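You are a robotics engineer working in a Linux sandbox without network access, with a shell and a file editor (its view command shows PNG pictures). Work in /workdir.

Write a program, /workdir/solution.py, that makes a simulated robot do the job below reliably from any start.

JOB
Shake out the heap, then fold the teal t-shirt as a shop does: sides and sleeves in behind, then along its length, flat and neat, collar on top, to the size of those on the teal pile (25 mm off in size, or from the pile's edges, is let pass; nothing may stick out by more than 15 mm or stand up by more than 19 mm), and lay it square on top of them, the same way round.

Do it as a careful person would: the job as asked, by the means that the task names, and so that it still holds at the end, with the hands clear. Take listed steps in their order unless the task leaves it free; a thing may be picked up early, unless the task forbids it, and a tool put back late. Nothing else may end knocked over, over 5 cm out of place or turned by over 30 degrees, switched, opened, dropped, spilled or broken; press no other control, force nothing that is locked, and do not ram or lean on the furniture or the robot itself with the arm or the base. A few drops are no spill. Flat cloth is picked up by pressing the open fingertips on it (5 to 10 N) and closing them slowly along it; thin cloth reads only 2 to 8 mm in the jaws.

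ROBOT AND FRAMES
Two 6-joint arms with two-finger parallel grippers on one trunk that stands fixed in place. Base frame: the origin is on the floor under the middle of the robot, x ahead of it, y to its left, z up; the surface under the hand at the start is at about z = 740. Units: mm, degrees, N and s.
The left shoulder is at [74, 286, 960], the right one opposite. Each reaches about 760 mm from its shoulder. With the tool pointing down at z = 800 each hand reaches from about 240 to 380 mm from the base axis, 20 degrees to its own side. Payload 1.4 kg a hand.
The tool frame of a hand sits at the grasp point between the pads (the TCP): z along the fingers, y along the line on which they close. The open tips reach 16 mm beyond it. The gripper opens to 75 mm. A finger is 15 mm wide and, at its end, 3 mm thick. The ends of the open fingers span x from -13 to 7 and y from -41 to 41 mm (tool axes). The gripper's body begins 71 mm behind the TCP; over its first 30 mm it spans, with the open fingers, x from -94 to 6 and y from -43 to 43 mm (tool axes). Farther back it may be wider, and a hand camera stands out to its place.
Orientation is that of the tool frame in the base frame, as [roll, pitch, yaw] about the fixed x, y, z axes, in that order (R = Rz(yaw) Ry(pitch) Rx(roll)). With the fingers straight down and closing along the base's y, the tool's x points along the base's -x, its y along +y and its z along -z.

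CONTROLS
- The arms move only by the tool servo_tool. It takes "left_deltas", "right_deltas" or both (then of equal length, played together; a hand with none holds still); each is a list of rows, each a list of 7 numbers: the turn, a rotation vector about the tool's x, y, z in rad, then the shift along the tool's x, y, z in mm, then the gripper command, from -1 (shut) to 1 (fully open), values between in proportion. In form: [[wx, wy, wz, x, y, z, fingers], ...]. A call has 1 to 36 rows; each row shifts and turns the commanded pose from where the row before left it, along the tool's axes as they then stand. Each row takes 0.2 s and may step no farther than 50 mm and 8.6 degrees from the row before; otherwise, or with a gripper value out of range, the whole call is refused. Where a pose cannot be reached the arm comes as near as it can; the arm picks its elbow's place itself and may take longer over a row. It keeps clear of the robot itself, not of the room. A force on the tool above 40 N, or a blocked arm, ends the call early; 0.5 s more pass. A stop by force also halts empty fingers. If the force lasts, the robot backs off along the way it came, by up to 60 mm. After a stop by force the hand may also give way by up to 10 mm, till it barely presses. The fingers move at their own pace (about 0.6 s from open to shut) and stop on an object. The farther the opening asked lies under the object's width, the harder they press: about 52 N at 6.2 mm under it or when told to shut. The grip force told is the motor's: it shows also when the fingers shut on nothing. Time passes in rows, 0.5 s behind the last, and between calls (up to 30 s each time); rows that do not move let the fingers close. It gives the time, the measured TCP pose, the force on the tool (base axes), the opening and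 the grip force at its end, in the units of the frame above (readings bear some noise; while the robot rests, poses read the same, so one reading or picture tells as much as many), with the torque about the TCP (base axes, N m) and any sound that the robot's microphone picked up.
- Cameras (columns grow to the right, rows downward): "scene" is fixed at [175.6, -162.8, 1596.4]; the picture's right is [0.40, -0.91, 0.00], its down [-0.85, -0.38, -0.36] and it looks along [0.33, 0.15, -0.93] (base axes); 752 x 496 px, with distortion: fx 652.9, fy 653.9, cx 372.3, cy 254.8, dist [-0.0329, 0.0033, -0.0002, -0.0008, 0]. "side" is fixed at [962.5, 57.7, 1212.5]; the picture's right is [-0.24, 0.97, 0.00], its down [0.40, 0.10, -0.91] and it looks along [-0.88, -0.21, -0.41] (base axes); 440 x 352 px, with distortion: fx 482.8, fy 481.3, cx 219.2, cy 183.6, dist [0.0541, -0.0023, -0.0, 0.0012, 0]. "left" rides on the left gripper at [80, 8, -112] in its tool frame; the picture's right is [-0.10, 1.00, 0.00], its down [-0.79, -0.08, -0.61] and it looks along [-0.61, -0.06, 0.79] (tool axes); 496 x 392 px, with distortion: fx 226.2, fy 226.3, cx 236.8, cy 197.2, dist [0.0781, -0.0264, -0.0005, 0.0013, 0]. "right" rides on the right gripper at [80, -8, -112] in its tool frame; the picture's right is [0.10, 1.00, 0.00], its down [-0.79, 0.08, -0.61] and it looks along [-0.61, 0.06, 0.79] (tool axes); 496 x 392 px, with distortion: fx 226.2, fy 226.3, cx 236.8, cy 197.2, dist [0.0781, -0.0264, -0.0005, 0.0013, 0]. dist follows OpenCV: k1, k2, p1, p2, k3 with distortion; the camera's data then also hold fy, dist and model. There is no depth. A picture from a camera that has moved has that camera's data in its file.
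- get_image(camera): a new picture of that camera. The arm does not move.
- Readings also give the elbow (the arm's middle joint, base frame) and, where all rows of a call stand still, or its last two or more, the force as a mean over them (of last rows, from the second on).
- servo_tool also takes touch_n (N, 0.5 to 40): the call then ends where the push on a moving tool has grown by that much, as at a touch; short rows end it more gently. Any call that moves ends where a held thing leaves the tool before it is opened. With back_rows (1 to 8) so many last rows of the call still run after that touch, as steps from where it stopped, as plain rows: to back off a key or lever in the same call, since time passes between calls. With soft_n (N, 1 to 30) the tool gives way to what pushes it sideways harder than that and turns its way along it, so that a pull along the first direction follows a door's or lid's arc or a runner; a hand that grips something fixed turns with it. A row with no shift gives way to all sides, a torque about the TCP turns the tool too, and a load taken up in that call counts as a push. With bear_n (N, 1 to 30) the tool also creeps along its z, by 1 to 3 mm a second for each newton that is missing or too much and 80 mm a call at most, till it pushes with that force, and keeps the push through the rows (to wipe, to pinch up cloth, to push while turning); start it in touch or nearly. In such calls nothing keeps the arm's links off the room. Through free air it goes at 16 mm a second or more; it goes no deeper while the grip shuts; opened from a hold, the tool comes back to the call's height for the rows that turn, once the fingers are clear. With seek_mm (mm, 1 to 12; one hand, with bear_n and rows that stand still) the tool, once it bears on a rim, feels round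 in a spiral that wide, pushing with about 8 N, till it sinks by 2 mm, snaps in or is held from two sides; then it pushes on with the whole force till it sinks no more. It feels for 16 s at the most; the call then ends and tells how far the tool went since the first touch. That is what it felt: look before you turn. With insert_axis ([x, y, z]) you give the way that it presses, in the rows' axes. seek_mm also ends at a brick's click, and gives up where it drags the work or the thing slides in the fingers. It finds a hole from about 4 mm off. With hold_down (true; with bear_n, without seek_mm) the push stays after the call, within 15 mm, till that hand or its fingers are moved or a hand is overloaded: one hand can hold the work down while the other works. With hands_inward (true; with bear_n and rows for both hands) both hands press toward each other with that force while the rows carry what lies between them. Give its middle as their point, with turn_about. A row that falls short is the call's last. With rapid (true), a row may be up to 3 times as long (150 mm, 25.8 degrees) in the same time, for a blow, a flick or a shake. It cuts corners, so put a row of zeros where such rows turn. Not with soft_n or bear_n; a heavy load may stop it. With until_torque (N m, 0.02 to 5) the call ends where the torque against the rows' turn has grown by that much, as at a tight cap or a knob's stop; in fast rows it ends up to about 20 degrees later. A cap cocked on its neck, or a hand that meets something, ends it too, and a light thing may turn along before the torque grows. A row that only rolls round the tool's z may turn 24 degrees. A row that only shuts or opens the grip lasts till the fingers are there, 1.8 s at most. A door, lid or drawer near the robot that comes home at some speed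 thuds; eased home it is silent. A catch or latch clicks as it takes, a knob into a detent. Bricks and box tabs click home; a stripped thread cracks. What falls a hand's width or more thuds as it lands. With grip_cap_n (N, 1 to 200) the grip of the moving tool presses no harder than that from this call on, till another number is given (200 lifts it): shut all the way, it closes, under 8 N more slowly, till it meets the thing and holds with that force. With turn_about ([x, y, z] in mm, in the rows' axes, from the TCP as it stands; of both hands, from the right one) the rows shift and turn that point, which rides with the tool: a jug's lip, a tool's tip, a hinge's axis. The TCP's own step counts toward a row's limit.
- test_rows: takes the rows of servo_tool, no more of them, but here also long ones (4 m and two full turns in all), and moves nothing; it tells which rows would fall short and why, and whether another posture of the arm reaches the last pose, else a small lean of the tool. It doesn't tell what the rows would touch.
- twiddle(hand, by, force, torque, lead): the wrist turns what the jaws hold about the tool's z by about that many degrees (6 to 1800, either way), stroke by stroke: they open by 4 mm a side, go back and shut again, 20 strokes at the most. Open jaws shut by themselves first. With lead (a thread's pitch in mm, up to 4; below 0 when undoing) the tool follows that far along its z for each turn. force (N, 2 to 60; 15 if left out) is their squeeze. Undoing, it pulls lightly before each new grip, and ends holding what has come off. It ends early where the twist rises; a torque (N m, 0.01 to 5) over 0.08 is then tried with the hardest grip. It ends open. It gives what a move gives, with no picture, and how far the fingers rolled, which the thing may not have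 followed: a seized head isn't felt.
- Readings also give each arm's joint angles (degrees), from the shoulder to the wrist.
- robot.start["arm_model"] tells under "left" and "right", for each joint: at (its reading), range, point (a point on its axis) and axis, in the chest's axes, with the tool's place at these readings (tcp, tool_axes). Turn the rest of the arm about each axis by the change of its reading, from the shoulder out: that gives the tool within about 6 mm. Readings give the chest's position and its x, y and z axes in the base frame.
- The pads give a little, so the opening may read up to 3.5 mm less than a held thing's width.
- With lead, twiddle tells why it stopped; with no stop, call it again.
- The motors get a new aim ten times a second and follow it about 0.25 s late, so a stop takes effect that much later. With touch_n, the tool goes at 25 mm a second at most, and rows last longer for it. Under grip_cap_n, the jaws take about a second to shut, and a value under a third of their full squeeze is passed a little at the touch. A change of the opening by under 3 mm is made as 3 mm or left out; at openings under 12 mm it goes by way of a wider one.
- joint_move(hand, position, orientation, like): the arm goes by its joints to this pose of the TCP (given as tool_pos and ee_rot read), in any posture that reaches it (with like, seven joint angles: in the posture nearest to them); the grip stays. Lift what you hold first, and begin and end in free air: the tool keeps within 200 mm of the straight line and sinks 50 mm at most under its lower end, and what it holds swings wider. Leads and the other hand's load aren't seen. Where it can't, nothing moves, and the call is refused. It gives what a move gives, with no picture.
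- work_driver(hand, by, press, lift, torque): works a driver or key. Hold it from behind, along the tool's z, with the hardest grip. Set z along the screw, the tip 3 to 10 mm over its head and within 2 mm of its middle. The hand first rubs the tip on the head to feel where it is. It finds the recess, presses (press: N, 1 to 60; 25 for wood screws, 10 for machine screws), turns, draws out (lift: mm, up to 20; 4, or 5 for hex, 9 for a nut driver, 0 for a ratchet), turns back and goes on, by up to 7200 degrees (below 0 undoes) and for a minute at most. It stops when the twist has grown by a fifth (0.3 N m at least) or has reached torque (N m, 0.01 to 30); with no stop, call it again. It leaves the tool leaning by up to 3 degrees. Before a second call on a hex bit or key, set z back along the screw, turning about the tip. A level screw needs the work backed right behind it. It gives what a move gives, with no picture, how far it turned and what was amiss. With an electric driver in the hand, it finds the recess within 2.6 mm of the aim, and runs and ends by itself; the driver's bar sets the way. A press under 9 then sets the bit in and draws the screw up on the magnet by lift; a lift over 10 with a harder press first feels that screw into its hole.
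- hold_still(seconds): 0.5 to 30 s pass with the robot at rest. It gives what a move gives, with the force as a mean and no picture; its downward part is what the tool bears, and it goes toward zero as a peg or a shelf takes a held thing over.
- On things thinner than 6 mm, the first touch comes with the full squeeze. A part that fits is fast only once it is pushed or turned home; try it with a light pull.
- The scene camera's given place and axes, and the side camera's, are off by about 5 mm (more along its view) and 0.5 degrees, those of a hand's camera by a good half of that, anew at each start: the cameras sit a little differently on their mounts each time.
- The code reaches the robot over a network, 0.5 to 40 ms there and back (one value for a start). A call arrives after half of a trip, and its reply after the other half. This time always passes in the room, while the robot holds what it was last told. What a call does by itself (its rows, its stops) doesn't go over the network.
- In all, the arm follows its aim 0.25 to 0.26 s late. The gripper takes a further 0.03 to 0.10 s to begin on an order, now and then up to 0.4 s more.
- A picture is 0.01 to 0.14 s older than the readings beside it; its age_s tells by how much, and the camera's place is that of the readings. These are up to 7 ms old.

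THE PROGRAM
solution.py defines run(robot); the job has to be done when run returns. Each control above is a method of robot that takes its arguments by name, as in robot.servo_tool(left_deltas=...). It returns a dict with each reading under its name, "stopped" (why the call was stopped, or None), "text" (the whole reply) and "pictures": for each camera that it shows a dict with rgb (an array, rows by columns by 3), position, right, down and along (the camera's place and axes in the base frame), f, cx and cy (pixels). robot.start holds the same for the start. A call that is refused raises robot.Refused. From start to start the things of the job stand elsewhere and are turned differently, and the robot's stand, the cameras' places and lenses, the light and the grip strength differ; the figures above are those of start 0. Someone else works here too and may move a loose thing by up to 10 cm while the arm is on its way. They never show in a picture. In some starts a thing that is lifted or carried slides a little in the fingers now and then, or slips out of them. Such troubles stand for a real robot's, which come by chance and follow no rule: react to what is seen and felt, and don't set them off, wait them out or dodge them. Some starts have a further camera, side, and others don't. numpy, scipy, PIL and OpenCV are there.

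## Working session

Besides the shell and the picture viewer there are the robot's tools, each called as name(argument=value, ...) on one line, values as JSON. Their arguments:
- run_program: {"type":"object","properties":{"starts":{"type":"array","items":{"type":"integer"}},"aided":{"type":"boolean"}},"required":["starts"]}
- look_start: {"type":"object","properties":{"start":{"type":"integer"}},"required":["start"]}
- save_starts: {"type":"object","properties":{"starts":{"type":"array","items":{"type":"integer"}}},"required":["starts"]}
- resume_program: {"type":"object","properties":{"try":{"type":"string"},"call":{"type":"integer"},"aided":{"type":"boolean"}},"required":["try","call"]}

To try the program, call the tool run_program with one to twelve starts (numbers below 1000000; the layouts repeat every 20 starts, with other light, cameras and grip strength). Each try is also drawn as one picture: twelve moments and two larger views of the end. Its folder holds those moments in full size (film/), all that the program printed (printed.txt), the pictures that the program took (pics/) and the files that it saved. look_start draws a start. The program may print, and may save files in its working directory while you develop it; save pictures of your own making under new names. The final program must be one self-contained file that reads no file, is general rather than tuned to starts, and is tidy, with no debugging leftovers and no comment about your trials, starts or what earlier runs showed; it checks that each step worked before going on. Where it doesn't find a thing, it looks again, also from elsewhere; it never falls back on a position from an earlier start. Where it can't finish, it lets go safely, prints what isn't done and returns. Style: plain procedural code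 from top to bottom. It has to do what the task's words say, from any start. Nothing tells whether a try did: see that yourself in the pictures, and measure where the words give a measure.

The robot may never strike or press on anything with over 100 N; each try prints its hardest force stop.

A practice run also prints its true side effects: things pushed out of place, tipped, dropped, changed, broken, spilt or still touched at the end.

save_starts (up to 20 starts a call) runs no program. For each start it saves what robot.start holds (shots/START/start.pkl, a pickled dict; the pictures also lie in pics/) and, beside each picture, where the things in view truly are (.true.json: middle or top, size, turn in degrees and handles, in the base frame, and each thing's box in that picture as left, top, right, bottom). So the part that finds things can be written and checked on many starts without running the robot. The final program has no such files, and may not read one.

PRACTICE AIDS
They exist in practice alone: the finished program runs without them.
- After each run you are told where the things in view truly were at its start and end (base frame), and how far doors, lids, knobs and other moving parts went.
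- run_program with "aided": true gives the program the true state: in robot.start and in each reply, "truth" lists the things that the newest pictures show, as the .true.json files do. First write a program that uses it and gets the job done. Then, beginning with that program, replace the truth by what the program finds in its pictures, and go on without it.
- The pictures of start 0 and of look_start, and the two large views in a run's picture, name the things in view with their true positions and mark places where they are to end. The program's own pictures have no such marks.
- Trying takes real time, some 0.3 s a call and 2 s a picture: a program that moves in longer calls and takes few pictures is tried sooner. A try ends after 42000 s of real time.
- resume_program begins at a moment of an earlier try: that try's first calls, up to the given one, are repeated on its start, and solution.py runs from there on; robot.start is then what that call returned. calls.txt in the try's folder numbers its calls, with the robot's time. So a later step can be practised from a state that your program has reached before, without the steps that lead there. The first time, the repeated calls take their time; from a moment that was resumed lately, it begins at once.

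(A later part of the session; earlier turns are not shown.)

```bash
cd /workdir; ls; ls w; wc -l w/parts/*.py; cat w/parts/a_motion.py
```

```text
pics
runs
shots
solution.py
start0
w
__pycache__
body.pkl
cal0.png
cal1.py
cal13.png
cal19.png
cal3.png
cal4.png
cal7.png
cal9.pkl
cal_20.pkl
cal_21.pkl
cal_22.pkl
cal_24.pkl
cal_25.pkl
cal_27.pkl
cal_29.pkl
cal_32.pkl
cal_33.pkl
cal_34.pkl
cal_38.pkl
cal_39.pkl
caps.py
chain.py
clash_in.pkl
dev.py
devlog.py
devrun.py
drv_full.py
drv_last.py
drv_probe.py
e1.py
ed.py
fake.py
fin.py
ft.py
hc.py
hm.py
jo10.pkl
jo9.pkl
kin.py
lg.py
lk.py
m_scene0.png
m_scene1.png
m_side.png
mk.py
mont.py
ms.sh
o.png
o1
o2
o2.png
o3.png
parts
parts_A
parts_B
parts_C
parts_D
parts_E
parts_F
parts_G
parts_H
parts_I
parts_J
parts_K
parts_L
parts_M
parts_N
parts_O
parts_T
pinches.py
pk.py
probe.py
rad.npy
raw.py
rec_start40.pkl
rec_start46.pkl
seg.sh
sight.pkl
sl.sh
sn.py
sp.py
sum.sh
surv.py
surv2.py
t.png
t1.py
t2.py
t3.py
t4.py
t5.py
t6.py
t7.py
t8.py
t9.py
t_bed.py
t_body.py
t_cal.py
t_fake.py
t_jo.py
t_jo2.py
t_jo3.py
t_jo4.py
t_jo5.py
t_jo6.py
t_jo7.py
t_jo8.py
t_m.py
t_ov.py
t_sl.py
tc.py
tc.sh
tr.py
u.py
v.png
v.py
v1.png
v1.py
v2.png
v2.py
v3.py
v4.py
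v5.py
v6.py
vl.py
  196 w/parts/a_motion.py
  308 w/parts/b_see.py
  251 w/parts/c_hands.py
  585 w/parts/d_shirt.py
 1340 total
import re
from contextlib import suppress

import cv2
import numpy as np
from scipy import ndimage
from scipy.optimize import least_squares
from scipy.spatial.transform import Rotation

TABLE_Z = 740.0
HANDS = ("left", "right")
SIDE = {"left": 1.0, "right": -1.0}
UP = np.array([0.0, 0.0, 1.0])

# Joint ranges that are used (turntable, shoulder, elbow, wrist pitch, wrist yaw, roll).
JOINT_LOW = np.array([-100, -80, 27, -84, -80, -115.0])
JOINT_HIGH = np.array([100, 112, 160, 85, 80, 115.0])
REST = {"left": (-8, -10, 85, 75, 0, 0), "right": (0, -10, 85, 75, 0, 0)}
SAG = 3.0   # how far a hand comes to rest below its command

robot = None
aim = {}        # hand -> [position, rotation, grip], as last commanded
readings = {}   # the newest readings
rolls = dict.fromkeys(HANDS, 0.0)   # how far each hand is rolled about its fingers, camera inward
holding = set()   # the hands that hold cloth
adrift = set()   # the hands whose commanded pose is only roughly known
# How things truly stand against their readings. For a hand: the six joints' offsets (degrees) and the
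# arm's shift (mm); then, for every camera, its turn (degrees) and shift (mm) on its mount.
errors = {"left": np.zeros(15), "right": np.zeros(15), "scene": np.zeros(6)}


class Trouble(Exception):
    """A step did not work; the hands let go and the job is looked at anew."""


# ---------------------------------------------------------------- arm geometry

def unit(degrees):
    return np.array([np.cos(np.radians(degrees)), np.sin(np.radians(degrees))])


def bearing(v):
    return np.degrees(np.arctan2(v[1], v[0]))


def wrap(degrees):
    return (degrees + 180) % 360 - 180


def at_height(xy, z):
    return np.array([xy[0], xy[1], z], float)


def shoulder(hand):
    return np.array([60.0, 300.0 * SIDE[hand], 960.0])


def reach(hand, spot):
    return np.linalg.norm(spot - shoulder(hand)[:2], axis=-1)


def tool_axes(heading, tilt, roll=0):
    """Fingers down, swung up by tilt towards heading; but for a roll, the jaws close level and across it."""
    h, t = np.broadcast_arrays(np.radians(heading), np.radians(tilt))
    z = np.stack([np.sin(t) * np.cos(h), np.sin(t) * np.sin(h), -np.cos(t)], -1)
    y = np.stack([-np.sin(h), np.cos(h), np.zeros(h.shape)], -1)
    return np.stack([np.cross(y, z), y, z], -1) @ Rotation.from_euler("z", roll, degrees=True).as_matrix()


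def joints_for(hand, position, axes):
    """Joint angles for one pose, or for a stack of poses."""
    x, z = axes[..., 0], axes[..., 2]
    wrist = position - 166.2 * z - 44.4 * x - shoulder(hand)
    turn = np.arctan2(wrist[..., 1], wrist[..., 0])
    out = np.stack([np.cos(turn), np.sin(turn), np.zeros(turn.shape)], -1)
    yaw = np.arcsin(np.clip((z * np.cross(UP, out)).sum(-1), -1, 1))
    pitch = (np.arctan2((z * out).sum(-1), z[..., 2]) + np.pi / 2) % (2 * np.pi) - np.pi / 2
    r = np.hypot(wrist[..., 0], wrist[..., 1]) - 20 - 74 * np.sin(pitch)
    h = wrist[..., 2] - 74 * np.cos(pitch)
    bend = np.arccos(np.clip((r * r + h * h - 264 ** 2 - 252.3 ** 2) / (2 * 264 * 252.3), -1, 1))
    lift = np.arctan2(r, h) - np.arctan2(252.3 * np.sin(bend), 264 + 252.3 * np.cos(bend))
    elbow = bend + np.radians(13.76)
    x0 = np.cos(pitch)[..., None] * out - np.sin(pitch)[..., None] * UP
    roll = np.arctan2((x * np.cross(z, x0)).sum(-1), (x * x0).sum(-1))
    return np.degrees(np.stack([turn, lift, elbow, pitch - lift - elbow, yaw, roll], -1))


def pose_for(hand, joints):
    """The pose for one set of joint angles, or for a stack of them."""
    turn, lift, elbow, wrist_pitch, yaw, roll = np.split(np.radians(joints), 6, -1)
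    out = np.cos(turn) * (1, 0, 0) + np.sin(turn) * (0, 1, 0)
    pitch = lift + elbow + wrist_pitch
    upper, fore, last, x0 = (np.sin(a) * out + np.cos(a) * UP
                             for a in (lift, lift + elbow - np.radians(13.76), pitch, pitch + np.pi / 2))
    wrist = shoulder(hand) + 20 * out + 264 * upper + 252.3 * fore + 74 * last
    z = np.cos(yaw) * last + np.sin(yaw) * np.cross(UP, out)
    x = np.cos(roll) * x0 + np.sin(roll) * np.cross(z, x0)
    return wrist + 166.2 * z + 44.4 * x, np.stack([x, np.cross(z, x), z], -1)


def arm_shift(hand, error):
    """The arms are set up so that the joints' offsets do not move a hand that points down straight ahead."""
    ahead = np.array([0, 20, 108, 52, 0, 0.0])
    return error[6:9] + pose_for(hand, ahead)[0] - pose_for(hand, ahead + error[:6])[0]


def true_pose(hand, joints, error=None):
    error = errors[hand] if error is None else error
    position, axes = pose_for(hand, joints + error[:6])
    return position + arm_shift(hand, error), axes


def true_joints(hand, position, axes):
    """The joint readings at which the tool truly has this pose."""
    return joints_for(hand, position - arm_shift(hand, errors[hand]), axes) - errors[hand][:6]


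def in_range(joints):
    return ((joints >= JOINT_LOW) & (joints <= JOINT_HIGH)).all(-1)


# ---------------------------------------------------------------- moving

def measured(hand):
    return np.array(readings[hand + "_tool_pos"], float)


def adopt_measured(hand, most=np.inf):
    """Takes the measured pose for the commanded one, which has strayed by so many mm at most."""
    stray = measured(hand) - aim[hand][0]
    aim[hand][0] = aim[hand][0] + stray * min(1, most / (np.linalg.norm(stray) + 1e-6))
    aim[hand][1] = Rotation.from_euler("xyz", readings[hand + "_ee_rot"], degrees=True).as_matrix()
    adrift.add(hand)


def play(poses, grip=None):
    """Runs the hands through their poses, one a row, and checks that they got there."""
    done = 0
    while done < len(next(iter(poses.values()))):
        deltas = {}
        for hand, path in poses.items():
            rows = []
            for position, axes in path[done:done + 36]:
                last_position, last_axes, last_grip = aim[hand]
                aim[hand] = [position, axes, last_grip if grip is None or hand in holding else grip]
                rows.append([*Rotation.from_matrix(last_axes.T @ axes).as_rotvec(),
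                             *(last_axes.T @ (position - last_position)), aim[hand][2]])
            deltas[hand + "_deltas"] = np.array(rows, float).tolist()
        steps = np.vstack(list(deltas.values()))
        rapid = bool(np.linalg.norm(steps[:, 3:6], axis=1).max() > 49
                     or np.linalg.norm(steps[:, :3], axis=1).max() > np.radians(8.4))
        reply = robot.servo_tool(rapid=rapid, **deltas)
        readings.update(reply)
        short = re.findall(r"(\w+) hand out of reach\D*(\d+).*?short by (\d+)", reply["text"])
        done += int(short[0][1]) if short else len(rows)   # a row that falls short is the call's last
        for hand, path in poses.items():
            aim[hand][:2] = path[done - 1]
        missed = max(np.linalg.norm(measured(hand) - aim[hand][0]) for hand in poses)
        for hand, _, distance in short:
            adopt_measured(hand, int(distance))
        if reply["stopped"] or missed > (40 if short else 100):
            for hand in poses:
                adopt_measured(hand)
            raise Trouble(reply["stopped"] or "an arm fell short of its aim")
        for hand in sorted(holding):
            if readings[hand + "_grip_width"] < 0.5:
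                holding.discard(hand)
                raise Trouble(f"the {hand} hand has lost the cloth")


def sweep(routes, pace=100, grip=None, rest=0):
    """Moves the hands together through lists of joint angles, at most pace mm a row."""
    current = {hand: joints_for(hand, *aim[hand][:2]) for hand in routes}
    poses = {hand: [] for hand in routes}
    for leg in zip(*routes.values()):
        goal = dict(zip(routes, np.array(leg, float)))
        count = 1
        for hand in routes:
            samples = [pose_for(hand, q) for q in np.linspace(current[hand], goal[hand], 7)]
            for (p0, r0), (p1, r1) in zip(samples, samples[1:]):
                turn = np.degrees(Rotation.from_matrix(r0.T @ r1).magnitude())
                count = max(count, int(np.ceil(6 * max(np.linalg.norm(p1 - p0) / pace, turn / 20))))
        for hand in routes:
            poses[hand] += [pose_for(hand, q) for q in np.linspace(current[hand], goal[hand], count + 1)[1:]]
        current = goal
    play({hand: path + path[-1:] * rest for hand, path in poses.items()}, grip)


def go_to_rest(hands, via=None):
    """Takes empty hands to where they rest; there a commanded pose that has strayed is set anew."""
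    sweep({hand: [via[hand], REST[hand]] if via else [REST[hand]] for hand in hands})
    for hand in sorted(adrift.intersection(hands)):
        position, axes = aim[hand][:2]
        readings.update(robot.joint_move(hand=hand, position=(position + SAG * UP).tolist(),
                                         orientation=Rotation.from_matrix(axes).as_euler("xyz", degrees=True).tolist()))
        adrift.discard(hand)
```

```bash
cd /workdir; cat w/parts/c_hands.py
```

```text
from b_see import *
# ---------------------------------------------------------------- working with the fingertips

FINGER = 14.0   # from the grasp point to where cloth is held, along the fingers
SLANT = 0.55   # how far off square the board can be pushed
# The hand's camera, body and wrist: where they are on the tool, how far the robot's beam keeps them off, and their girth.
BULKY_PARTS = (((80, 0, -112), (201, 490, 892), 30), ((-44, 0, -100), (252, 540, 1060), 55), ((-44, 0, -166), (0, 0, 0), 55))
SWIVELS, TILTS = np.meshgrid(np.arange(-90, 91, 5.0), np.arange(-51, 124, 3.0), indexing="ij")


def tip_of(hand, read=False):
    """Where the fingertips are told to be, or where they are read to be, corrected."""
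    axes = Rotation.from_euler("xyz", readings[hand + "_ee_rot"], degrees=True).as_matrix()
    position, axes = true_pose(hand, joints_for(hand, *((measured(hand), axes) if read else aim[hand][:2])))
    return position + FINGER * axes[:, 2]


def stance(hand):
    """Heading and tilt of the tool, as it is told to be."""
    axes = true_pose(hand, joints_for(hand, *aim[hand][:2]))[1]
    heading = wrap(bearing(axes[:, :2] @ unit(90 + rolls[hand] * SIDE[hand])) - 90)
    return heading, np.degrees(np.arctan2(axes[:2, 2] @ unit(heading), -axes[2, 2]))


def clear_of_shelf(place, girth):
    """Furniture may stand a hand's width beyond the table's left end."""
    return local(place, world["table"])[..., 1] < TABLE_SIZE[1] / 2 + 60 - girth


def options(hand, tip, heading, firmness=1.0, lean=0, roll=0, finger=FINGER):
    """Joint angles and awkwardness of every stance that puts the fingertips here; inf where none does."""
    axes = tool_axes(heading + SWIVELS, TILTS, -roll * SIDE[hand])
    joints = true_joints(hand, tip - finger * axes[..., 2], axes)
    room = np.minimum(joints - JOINT_LOW, JOINT_HIGH - joints)
    clear = room.min(-1) > 0
    for corner, gap in (((100, 0, -112), 22), ((-94, 0, -71), 18), ((0, 50, -75), -8), ((0, -50, -75), -8)):
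        place = at_height(tip, max(tip[2], TABLE_Z + 6)) + axes @ np.subtract(corner, (0, 0, finger))
        clear &= place[..., 2] > gap + np.where(inside(place[..., :2], world["board"], PILE_SIZE, -15), PILE_Z, TABLE_Z)
    tool, axes = pose_for(hand, joints)
    clear &= reach(hand, (tool - axes @ (44.4, 0, 166.2))[..., :2]) > 80   # the wrist keeps off the turntable's axis
    elbow = shoulder(hand)[:2] + np.moveaxis((20 + 324 * unit(joints[..., 1])[1]) * unit(joints[..., 0]), 0, -1)
    clear &= clear_of_shelf(elbow, 50)
    for part, keep_out, girth in BULKY_PARTS:
        place = tool + axes @ part
        clear &= (np.abs(place) > keep_out).any(-1) & clear_of_shelf(place[..., :2], girth)
    cost = firmness * (SWIVELS / 20) ** 2 + ((TILTS - lean) / (12 if lean else 50)) ** 2
    cost += (np.maximum(0, 10 - room) ** 2).sum(-1) / 60
    return joints, np.where(clear, cost, np.inf)


def awkwardness(hand, tip, heading=0.0, firmness=1.0, lean=0, roll=0):
    return options(hand, tip, heading, firmness, lean, roll)[1].min()


def postures(hand, tips, turns, firmness, start=None):
    """The smoothest and least awkward joint angles along a path of the fingertips; a turn is heading, lean and roll."""
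    def change(swivel, tilt):
        return ((SWIVELS - swivel) / 5) ** 2 + ((TILTS - tilt) / 6) ** 2

    totals, choices = [], []
    total = np.zeros(SWIVELS.shape) if start is None else change(start[0] - turns[0][0], start[1])
    steps = -np.add.outer(np.arange(-3, 4) ** 2, (np.arange(-6, 7) / 2) ** 2)
    for tip, (heading, lean, roll) in zip(tips, turns):
        joints, cost = options(hand, tip, heading, firmness, lean, roll)
        total = ndimage.grey_erosion(total, structure=steps, mode="nearest") + cost
        if not np.isfinite(total.min()):
            raise Trouble(f"the {hand} hand cannot reach {np.round(tip)}")
        totals.append(total)
        choices.append(joints)
    path, onward = [], 0
    for total, joints in zip(totals[::-1], choices[::-1]):
        best = np.unravel_index((total + onward).argmin(), total.shape)
        onward = change(SWIVELS[best], TILTS[best])
        path.append(joints[best])
    return path[::-1]


def carry(paths, headings=None, pace=45, firmness=1.0, lean=0, rolled=()):
    """Moves the fingertips together along lines of points, turning evenly to the given headings and rolls."""
    rolled = rolls | dict(zip(HANDS, rolled))
    corners = {hand: np.array([tip_of(hand), *path], float) for hand, path in paths.items()}
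    legs = np.max([np.linalg.norm(np.diff(points, axis=0), axis=1) for points in corners.values()], axis=0)
    turn = max(abs(heading - stance(hand)[0]) for hand, heading in headings.items()) if headings else 0
    counts = np.ceil(np.maximum(legs / pace, turn / 8 * legs / (legs.sum() + 1e-6))).clip(1).astype(int)
    routes = {}
    for hand, points in corners.items():
        tips = np.vstack([np.linspace(a, b, count + 1)[1:] for a, b, count in zip(points, points[1:], counts)])
        heading, tilt = stance(hand)
        turns = np.linspace((heading, tilt if lean else 0, rolls[hand]),
                            (headings[hand] if headings else heading, lean, rolled[hand]), len(tips) + 1)
        routes[hand] = postures(hand, tips, turns[1:], firmness, (heading, tilt))
    rolls.update(rolled)
    sweep(routes, 140)


def shift(moves, grip=None, rows=1):
    """Small moves of the hands that leave their turn as it is."""
    play({hand: [(aim[hand][0] + np.array(move) * k / rows, aim[hand][1]) for k in range(1, rows + 1)]
          for hand, move in moves.items()}, grip)


def ease_off(hands):
    """Takes the push off hands that press on the table, so that they do not spring aside when they rise."""
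    shift({hand: measured(hand) - aim[hand][0] for hand in hands}, rows=2)


def retire(hands):
    """Takes empty hands up and back to where they rest."""
    go_to_rest(hands, {hand: joints_for(hand, *aim[hand][:2]) - (0, 25 * (aim[hand][0][2] < 1000), 0, 0, 0, 0) for hand in hands})


def peek(hand, spot, offsets=(-90, 90)):
    """Pictures of the table before and behind a spot, by the camera of an empty hand."""
    pictures = []
    for offset in offsets:
        joints, cost = options(hand, at_height(np.add(spot, (offset, 0)), TABLE_Z), 0, 3, finger=320)
        sweep({hand: [joints[np.unravel_index(cost.argmin(), cost.shape)]]}, grip=-1, rest=1)
        pictures.append(take_picture(hand))
    return pictures


def hover(spots, headings, grip, firmness, lean=0, roll=0, height=18):
    """Brings open hands from above to just over their spots."""
    routes = {}
    for hand, spot in spots.items():
        tips = [at_height(spot, TABLE_Z + height + above) for above in (112, 52, 0)]
        routes[hand] = postures(hand, tips, [(headings[hand], lean, roll)] * 3, firmness)
        rolls[hand] = roll
    sweep({hand: route[:2] for hand, route in routes.items()}, grip=grip)
    sweep({hand: route[2:] for hand, route in routes.items()}, pace=30)


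def press(spots, force=8):
    """Lowers the fingertips onto their spots till they bear on the table with about this force."""
    unloaded, give, paths = {}, {}, {}
    for hand, spot in spots.items():
        unloaded[hand] = readings[hand + "_contact_force"][2]
        # mm for each newton: the soft arm gives way upward and outward
        give[hand] = at_height(0.55 * unit(bearing(spot - shoulder(hand)[:2])), 1) * reach(hand, spot) ** 2 / 100000
        touch = aim[hand][0] + at_height(0.7 * (spot - tip_of(hand, read=True)[:2]).clip(-10, 10), TABLE_Z - 4 - tip_of(hand)[2])
        paths[hand] = [(place, aim[hand][1]) for place in ((aim[hand][0] + touch) / 2, touch, touch - 0.65 * force * give[hand])]
    play(paths)
    excess = {hand: np.clip(readings[hand + "_contact_force"][2] - unloaded[hand] - force, -4, 6) for hand in spots}
    if max(map(abs, excess.values())) > 2:
        shift({hand: excess[hand] * give[hand] for hand in spots})


def pinch(spots, headings, opening=0.4, firmness=1.0, lean=0, least=(1.0, 1.0, 1.0), deeper=(0, 0)):
    """Presses the open fingertips on the cloth and shuts them across the heading.

    Each try has to leave at least so many mm in the jaws; the next one is wider, and deeper in the cloth."""
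    hover(spots, headings, opening, firmness, lean)
    for enough in least:
        press(spots)
        shift(dict.fromkeys(spots, (0, 0, 0)), grip=-1)
        holding.update(hand for hand in spots if readings[hand + "_grip_width"] > enough)
        spots = {hand: spot + deeper for hand, spot in spots.items() if hand not in holding}
        if not spots:
            return
        opening += 0.1
        shift(dict.fromkeys(spots, (0, 0, 0)), grip=opening)
        shift({hand: (0, 0, TABLE_Z + 35 - tip_of(hand)[2]) for hand in spots}, rows=3)
        shift({hand: at_height(spot - tip_of(hand)[:2], 0) for hand, spot in spots.items()})
    raise Trouble("the fingers did not pick up the cloth")


def let_go(hands):
    """Opens the hands and draws them up."""
    holding.difference_update(hands)
    shift({hand: (0, 0, 0) for hand in hands}, grip=0.1)
    carry({hand: [at_height(tip_of(hand), max(tip_of(hand)[2] + 30, TABLE_Z + 200))] for hand in hands}, pace=40, firmness=0.3)


def gap():
    return np.linalg.norm(tip_of("left", read=True) - tip_of("right", read=True))


def pull_taut():
    """Moves the hands apart till the cloth between them holds them back; gives its length."""
    across = tip_of("left") - tip_of("right")
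    across /= np.linalg.norm(across)
    while gap() < 860:
        strain = np.linalg.norm(tip_of("left") - tip_of("right")) - gap()
        if strain > 30:
            return gap()
        carry({hand: [tip_of(hand) + (50 - strain) / 2 * SIDE[hand] * across] for hand in HANDS}, firmness=0.3)
    raise Trouble("the hands do not hold the same cloth")


def shake(hands, stroke, times=2):
    carry({hand: [tip_of(hand) + np.array(stroke) * out for out in (1, 1, 0, 0) * times] for hand in hands},
          pace=140, firmness=0.3)


def slide(hand, spot, poses, heading, opening):
    """Slides cloth through poses under the fingertips; the spot and the heading are in its own frame."""
    hover({hand: placed(spot, poses[0])}, {hand: poses[0][2] + heading}, opening, 3, height=35)
    carry({hand: [at_height(placed(spot, poses[0]), TABLE_Z - 7)]}, pace=15, firmness=3)
    spot = local(tip_of(hand, read=True)[:2], poses[0])
    carry({hand: [at_height(placed(spot, pose), TABLE_Z - 7) for pose in poses[1:]]}, {hand: poses[-1][2] + heading}, 32, 3)
    shift({hand: at_height(placed(spot, poses[-1]) - tip_of(hand, read=True)[:2], 0)})
    ease_off([hand])
    carry({hand: [tip_of(hand) + z * UP for z in (50, 180)]})
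    retire([hand])


def moved(pose, step):
    """A pose shifted along its own axes."""
    return np.array([*placed(step, pose), pose[2]])


def pivoted(pose, pivot, turn):
    """A pose swung about one of its own points till it has this turn."""
    return moved(np.array([*placed(pivot, pose), turn]), np.negative(pivot))


def push_lines(board, goal):
    """Where a fingertip may start, meet the board's long edge and end, to push it to the goal and turn it on the way."""
    ahead, aside = local(goal[:2], board)
    if abs(aside) < 20 < abs(ahead):   # lengthwise it can only be moved in a zigzag
        ahead, aside = ahead / 2, np.copysign(ahead / 2 / SLANT, -200 - board[1])
    side, turn = np.sign(aside), np.clip(np.radians(goal[2] - board[2]) / abs(aside), -0.0022, 0.0022)
    way = np.array([np.clip(ahead / abs(aside) + side * turn * BOARD_SIZE[1] / 2, -SLANT, SLANT), side])
    contact = -way * (BOARD_SIZE[1] / 2 + 3) + (BOARD_SIZE[1] / 2 * turn * aside / np.expm1(abs(aside) / 215), 0)
    for nearer in range(0, 201, 20):
        yield side, *placed(contact - (nearer, 0) + np.outer([-16, 0, min(abs(aside) + 16, 260 - nearer)], way), board)


def push_board(board, goal):
    """One push with shut fingers; where it can, the hand leans away from the pile."""
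    for side, start, contact, end in push_lines(board, goal):
        hand = "left" if start[1] + end[1] > -150 else "right"
        for heading, lean, roll, most in ((board[2] + 90 * side, 20, -90 * side * SIDE[hand], 3), (board[2], 0, 0, 8)):
            if all(awkwardness(hand, at_height(point, TABLE_Z), heading, 5, lean, roll) < most for point in (start, end)):
                hover({hand: start}, {hand: heading}, -1, 5, lean, roll)
                carry({hand: [at_height(point, TABLE_Z + 1) for point in (start, end)]}, {hand: heading}, 15, 5, lean)
                carry({hand: [at_height(end + start - contact, TABLE_Z + z) for z in (10, 190)]}, firmness=3, lean=lean)
                retire([hand])
                return
    raise Trouble("the board's edge is out of reach")


def move_board(goal, good=lambda pose: False):
    """Pushes the board towards a goal till it is seen in a good place."""
    for _ in range(9):
        if good(world["board"]) or np.abs(local(goal[:2], world["board"])).max() <= 20:
            return
        print('board', world["board"], 'goal', goal)
        push_board(world["board"], goal)
        find_board(look())
    raise Trouble("the board would not slide to its place")
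```

```bash
cd /workdir; sed -n 1,300p w/parts/d_shirt.py
```

```text
from c_hands import *
# ---------------------------------------------------------------- finding the shirt

# The shirt's own frame starts in the middle of its hem; x runs across it, and the collar lies towards -y.
HALF_OUTLINE = -np.array([(231, 0), (238, 395), (283, 377), (357, 482), (323, 532), (213, 607),
                          (93, 657), (78, 673), (50, 658), (20, 652)], float)
OUTLINE = np.vstack([HALF_OUTLINE, HALF_OUTLINE[::-1] * (-1, 1), HALF_OUTLINE[:1]])
CUFF = HALF_OUTLINE[3]   # the near sleeve's outermost tip
FOLD = 139.0   # from the middle to a side fold
SHOULDER, NECK, COLLAR = -637.0, -652.0, -673.0   # where the shirt ends: at a side fold, in the middle, and at most
BOTH_LAYERS = (2.7, 2.45, 2.45)   # the jaws read more than this when they hold front and back together


def largest_patch(field):
    labels, count = ndimage.label(ndimage.binary_opening(field > 0.5, iterations=2))
    sizes = np.bincount(labels.ravel())[1:]
    if not count or sizes.max() * CELL ** 2 < 1500:
        raise Trouble("the shirt is not in sight")
    return ndimage.binary_fill_holes(ndimage.binary_dilation(labels == 1 + sizes.argmax(), iterations=3, mask=field > 0.5))


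def cloth_on_table(pictures, z=TABLE_Z + 3):
    """A map that is 1 on the shirt, 0 on the bare table and nan where neither is seen; and the shirt's cells."""
    field = chart(pictures, "cloth", z, past_pile=True)
    shirt = largest_patch(field)
    return np.where(shirt, np.fmax(field, ndimage.binary_erosion(shirt, iterations=2)), field), shirt


def heap_on_table():
    """The cells that the shirt covers in every view, so that its height adds nothing to its outline."""
    pictures = look()
    views = [in_picture(picture, "cloth", MAP_XY, TABLE_Z + 6) for picture in pictures]
    views.append(np.where(np.abs(MAP_XY[..., 1] + 40) < 240,
                          in_picture(take_picture("scene"), "cloth", MAP_XY, TABLE_Z + 6), np.nan))
    return largest_patch(np.where(inside(MAP_XY, world["board"], BOARD_SIZE, -10), 0, np.fmin.reduce(views)))


def outermost_tip(shirt, origin):
    """The shirt's tip that is farthest from origin: where to pinch it, and the way that it points."""
    points = MAP_XY[shirt]
    tip = points[np.linalg.norm(points - origin, axis=1).argmax()]
    direction = bearing(tip - points[np.linalg.norm(points - tip, axis=1) < 60].mean(0))
    tip = points[np.linalg.norm(points - tip, axis=1) < 25].mean(0)
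    return tip, direction


def piece(wanted, outline=OUTLINE):
    points, normals = beads(outline, 8)
    keep = wanted(*points.T)
    return points[keep], normals[keep]


# Pieces of the outline on the side that is nearer to the robot.
HEM_PIECE = piece(lambda x, y: (x < 20) & (y > -220))
SHOULDER_PIECE = piece(lambda x, y: (x < 85) & (y < -590))
NECK_PIECE = piece(lambda x, y: (x > -120) & (y < -610))
# The chest with one sleeve, by how it is turned when the shirt is laid out from the other sleeve and the hem.
CHEST_PIECES = {-46: piece(lambda x, y: (x < 90) & (y < -300)), -134: piece(lambda x, y: (x > -90) & (y < -300))}
# The two ends of the shirt once its sides are folded in.
CHEST_END = tuple(map(np.vstack, zip(piece(lambda x, y: (np.abs(x) < FOLD) & (y < -600)),
                                     beads(np.array([(-FOLD, -450), (-FOLD, SHOULDER)]), 8),
                                     beads(np.array([(FOLD, SHOULDER), (FOLD, -450)]), 8))))
HEM_END = beads(np.array([(FOLD, -170), (FOLD - 5, 0), (5 - FOLD, 0), (-FOLD, -170)]), 8)
PAST_HEM = 68.0   # how far beyond the hem the shoulders are laid
# Side by side the hands lean inward; the farther they reach, the more they tip ahead: heading inward, lean and roll.
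UPRIGHT, TIPPED, STRETCHED = (90, 27, 0), (42, 43, -57), (29, 70, -80)


def fit(field, outline, pose, tolerance=5):
    """Settles a piece of the outline on the map; gives its pose and the share of it that fits."""
    pose, off = settle(field, *outline, pose)
    borne = inside(placed(outline[0], pose), world["table"], TABLE_SIZE, 10)
    return pose, np.mean(borne & (np.abs(off) < tolerance)) / max(borne.mean(), 0.7)


def search(field, outline, turns, tolerance=5):
    poses = best_poses(slopes_of(field, tolerance + 1), *outline, turns)
    return max((fit(field, outline, pose, tolerance) for pose in poses[:5]), key=lambda found: found[1])


def traced(shirt, pose, wanted):
    """A piece of the outline that the shirt has now, in the frame of pose."""
    rim = max(cv2.findContours(shirt.astype(np.uint8), cv2.RETR_EXTERNAL, cv2.CHAIN_APPROX_NONE)[0], key=len)
    rim = ndimage.gaussian_filter1d(MAP_ORIGIN + CELL * rim[:, 0, ::-1], 2, axis=0, mode="wrap")
    return piece(wanted, local(rim[::3], pose))


def follow(field, outline, pose):
    """Finds a traced outline again, near the pose where it should be now."""
    seen, share = search(field, outline, pose[2] + np.arange(-15, 16, 3), 8)
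    print("follow", pose, seen, share)
    return seen if share > 0.35 and np.linalg.norm(seen - pose) < 120 else pose


def edge_at(field, pose, start, end, reach=45):
    """How far the cloth's edge lies outside of a line in the frame of pose; outside is on the line's right."""
    points, normals = beads(np.array([start, end], float), 8)
    off = edge_offsets(lambda p: on_map(field, p), placed(points, pose), turned(normals, pose[2]), reach, 0.3)
    if np.isfinite(off).mean() < 0.3:
        raise Trouble("an edge of the shirt is not where it should be")
    return np.nanmedian(off)


def shows_print(pictures, pose):
    chest = placed(np.mgrid[-70:71:5, -530:-420:5].reshape(2, -1).T, pose)
    share = np.mean(on_map(chart(pictures, "teal", TABLE_Z + 3), chest) < 0.4)
    print("print", share)
    return share > 0.025


# ---------------------------------------------------------------- room on the table

def on_table(points, margin):
    return inside(points, world["table"], TABLE_SIZE, margin).all()


def choose_bed():
    """Where the shirt is to lie once its sides are folded: collar to the right, on the table and in reach."""
    return np.array([445.0, max(y for y in range(100, 291, 5) if y == 100 or on_table((790, y), 0)), 0.0])


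def board_places(side, turn):
    """Places on the table to which the board can be pushed from where it belongs, the nearest first."""
    for distance in range(0, 520, 10):
        for slant in sorted(np.linspace(-0.9, 0.9, 9) * SLANT, key=abs):
            pose = np.array([*placed(distance * np.array([slant, side]), world["home"]), turn])
            if on_table(placed(rectangle(*BOARD_SIZE), pose), -70):
                yield pose


def make_room():
    """Slides the board to the right till it is clear of the bed, but still in reach."""
    def effort(pose):
        return reach("right", placed((0, -BOARD_SIZE[1] / 2), pose)).clip(570) + 0.3 * np.linalg.norm(pose - world["home"])

    def room(pose):
        return COLLAR - local(placed(rectangle(*BOARD_SIZE), pose), world["bed"])[:, 1].max()

    goal = min((pose for pose in board_places(-1, world["bed"][2]) if room(pose) > 55), key=effort)
    print("room", goal, reach("right", placed((0, -BOARD_SIZE[1] / 2), goal)))
    move_board(goal, lambda pose: room(pose) > 28)


# ---------------------------------------------------------------- from a heap to a flat shirt

def across(direction, hand, spot):
    """The heading at which the jaws shut along a direction."""
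    outward = bearing(spot - shoulder(hand)[:2]) / 2
    return outward + wrap(2 * (direction + 90 - outward)) / 2


def pinch_tip(hand, shirt, origin):
    spot, direction = outermost_tip(shirt, origin)
    pinch({hand: spot}, {hand: across(direction, hand, spot)}, least=(1.8, 1.4, 1.0), deeper=-10 * unit(direction))


def raised(hand, height):
    return at_height(tip_of(hand), max(tip_of(hand)[2], TABLE_Z + height))


def hold_up(middle, length, height, rolled=(0, 0)):
    """Raises the cloth between the hands, level and taut; gives its length."""
    carry({hand: [raised(hand, 90), (450, middle + SIDE[hand] * length / 2, TABLE_Z + height)] for hand in HANDS},
          dict.fromkeys(HANDS, 0), 60, 0.3, rolled=rolled)
    return pull_taut()


def take_heap():
    """Takes the shirt by its outermost tip, with the right hand if that reaches it."""
    shirt = heap_on_table()
    middle = MAP_XY[shirt].mean(0)
    shirt &= np.minimum(reach("left", MAP_XY), reach("right", MAP_XY)) < 680
    shirt &= inside(MAP_XY, world["table"], TABLE_SIZE, 15) & (MAP_XY[..., 0] > 250)
    spot, _ = outermost_tip(shirt, middle)
    pinch_tip("right" if reach("right", spot) < max(650, reach("left", spot)) else "left", shirt, middle)


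def hand_over():
    """The left hand trails the shirt to the right, where the right hand takes the same tip."""
    retire(["right"])
    carry({"left": [raised("left", 160), (420, 170, 1400), (420, 140, 1100), (420, -150, TABLE_Z + 50),
                    (420, -200, TABLE_Z + 15)]}, {"left": -45}, 60, 0.1)
    let_go(["left"])
    retire(["left"])
    pinch_tip("right", heap_on_table(), (420, 370))


def shake_out(middle):
    """Shakes the shirt from the right hand, and takes the trailing corner with the left; gives their distance."""
    for z in (1390, 1180):
        retire(["left"])
        carry({"right": [raised("right", 160), (400, -60, 1300), (380, -100, 1530)]}, {"right": 35}, 60, 0.1)
        shake(["right"], (-20, 105, -15))
        carry({"right": [(390, -180, z + 100), (410, -330, z), (430, -450, z - 170)]}, {"right": -10}, 45, 0.1)
        trail = np.where(MAP_XY[..., 1] > -280, chart(peek("left", (405, -40)), "cloth", TABLE_Z + 3), 0)
        if (trail > 0.5).sum() * CELL ** 2 > 3000:
            pinch_tip("left", largest_patch(trail), (430, -640))
            return hold_up(middle, min(gap(), 630), 550)
    raise Trouble("the shirt does not hang down from the hand")


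def lay_away(middle, length, start, far, height, lead=0.0):
    """Sweeps the shirt between the hands away over the table, so fast that what hangs down trails and lands flat.

    The hands stay level for the share of the way that lead gives, which keeps the lower edge from tucking under."""
    def first_in_reach(choices, z):
        x = next((x for x in choices if all(awkwardness(hand, np.array([x, lanes[hand], TABLE_Z + z]), 0, 0.3, roll=rolls[hand]) < 8
                                            for hand in HANDS)), choices[-1])
        print("lay", x, z, length)
        return x, TABLE_Z + z

    lanes = {hand: middle + SIDE[hand] * (length + 16) / 2 for hand in HANDS}
    ends = np.array([first_in_reach(range(290, 450, 10), start), first_in_reach(range(far, 700, -5), height)])
    for shares, pace in (((0,), 40), ((0, 0, 0.17, 0.34, 0.51, 0.66, 0.78, 0.87, 0.93, 0.97, 1), 140)):
        way = ends[0] + np.c_[shares, np.interp(shares, (lead, 1), (0, 1))] * (ends[1] - ends[0])
        carry({hand: [(x, lanes[hand], z) for x, z in way] for hand in HANDS}, dict.fromkeys(HANDS, 0), pace, 0.3)


def take_shoulders():
    """Regrips till the hands hold a sleeve and the opposite corner, lays the chest out, and takes it by the shoulders."""
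    middle = max(y for y in range(-200, 31, 5) if on_table((740, y + 375), 0))
    for attempt in range(10):
        if "right" not in holding:
            hand_over()
        length = shake_out(middle)
        print("diagonal", length)
        if length < 722:   # not yet a sleeve and the opposite corner
            let_go(["left" if length > 600 and attempt % 2 == 0 else "right"])
            continue
        shake(HANDS, (-130, 0, 0))
        lay_away(middle, length, 490, 725, 75)
        let_go(["right"])
        field, _ = cloth_on_table(peek("right", (410, middle - 130)))
        pose, share, turn = max(((*search(field, outline, range(turn - 15, turn + 16, 3), 14), turn)
                                 for turn, outline in CHEST_PIECES.items()), key=lambda found: found[1])
        print("sleeve", pose, share)
        if share > 0.45 and abs(pose[2] - turn) < 12:
            let_go(["left"])
            retire(HANDS)
            neck, _ = fit(field, NECK_PIECE, pose)
            print("neck", neck, _, placed((FOLD, SHOULDER), neck) - placed((FOLD, SHOULDER), pose))
            seam = placed(np.linspace((-206, -595), (-115, -632), 10), pose)
            pinch({"left": seam[reach("left", seam).clip(635).argmin()], "right": placed((170, -609), neck)},
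                  {"left": max(turn, -108), "right": turn + 154}, 0.35, 2, 22)
            return
    raise Trouble("the shirt would not open")


def take_one_side():
    """Shakes the shirt by its shoulders, so that front and back hang true, and takes the hem below the right hand."""
    middle = world["bed"][1] - 230
    width = hold_up(middle, 365, 690, (-70, -55))
    print("shoulders", width)
    shake(HANDS, (-110, 0, 0))
    devrun.snap()
    lay_away(middle, width, 645, 800, 250, 0.3)
    carry({"left": [(755, middle + 60, TABLE_Z + 110)], "right": [(775, min(middle - 300, -330), TABLE_Z + 160)]}, pace=50, firmness=0.3)
    let_go(["left"])
    retire(["left"])
    devrun.snap()
    _, shirt = cloth_on_table(peek("left", (405, middle - 90)))
    corner = outermost(shirt, np.zeros(3), (-1, -1), (200, middle - 330), (560, middle))
    y = min(corner[1] + 98, middle - width / 2 + 95)
    edge = outermost(shirt, np.zeros(3), (-1, 0), (200, y - 8), (560, y + 8))
    print("corner", corner, edge, middle - width / 2)
    pinch({"left": edge + (22, 0)}, {"left": -12}, 0.35, 2, least=BOTH_LAYERS, deeper=(16, 0))
    spread_out((-65, 108))   # the right hand rolls the long way round, as the shirt has turned over since it took hold


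# ---------------------------------------------------------------- folding

def spread_out(rolled):
    """Lifts the shirt by the two ends of a side's fold line, so that this side drops, and lays it out with that on top."""
    middle = world["bed"][1] + SHOULDER / 2
    length = hold_up(middle, 565, 580, rolled)
    print("side", length)
    shake(HANDS, (-110, 0, 0))
    devrun.snap()
    lay_away(middle, length, 540, 795, 45)
    devrun.snap()
    let_go(HANDS)
    retire(HANDS)


def outermost(shirt, pose, way, low, high):
    """The shirt's last point in one direction, within a box; all in the frame of pose."""
    points = local(MAP_XY[shirt], pose)
    points = points[((points > low) & (points < high)).all(1)]
    if not len(points):
        raise Trouble("the shirt does not lie spread out")
    return points[points @ way > (points @ way).max() - 4].mean(0)


def find_flat_shirt():
    """Maps the spread shirt; gives its pose as the hem and as the near shoulder show it, and whether it lies face up."""
    pictures = look()
    field, shirt = cloth_on_table(pictures)
    (hem, hem_share), (top, top_share) = (search(field, outline, range(-21, 22, 3)) for outline in (HEM_PIECE, SHOULDER_PIECE))
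    print("inspect", hem, hem_share, top, top_share)
    if min(hem_share, top_share) < 0.55 or np.linalg.norm(placed((0, NECK), top) - placed((0, NECK), hem)) > 90:
```

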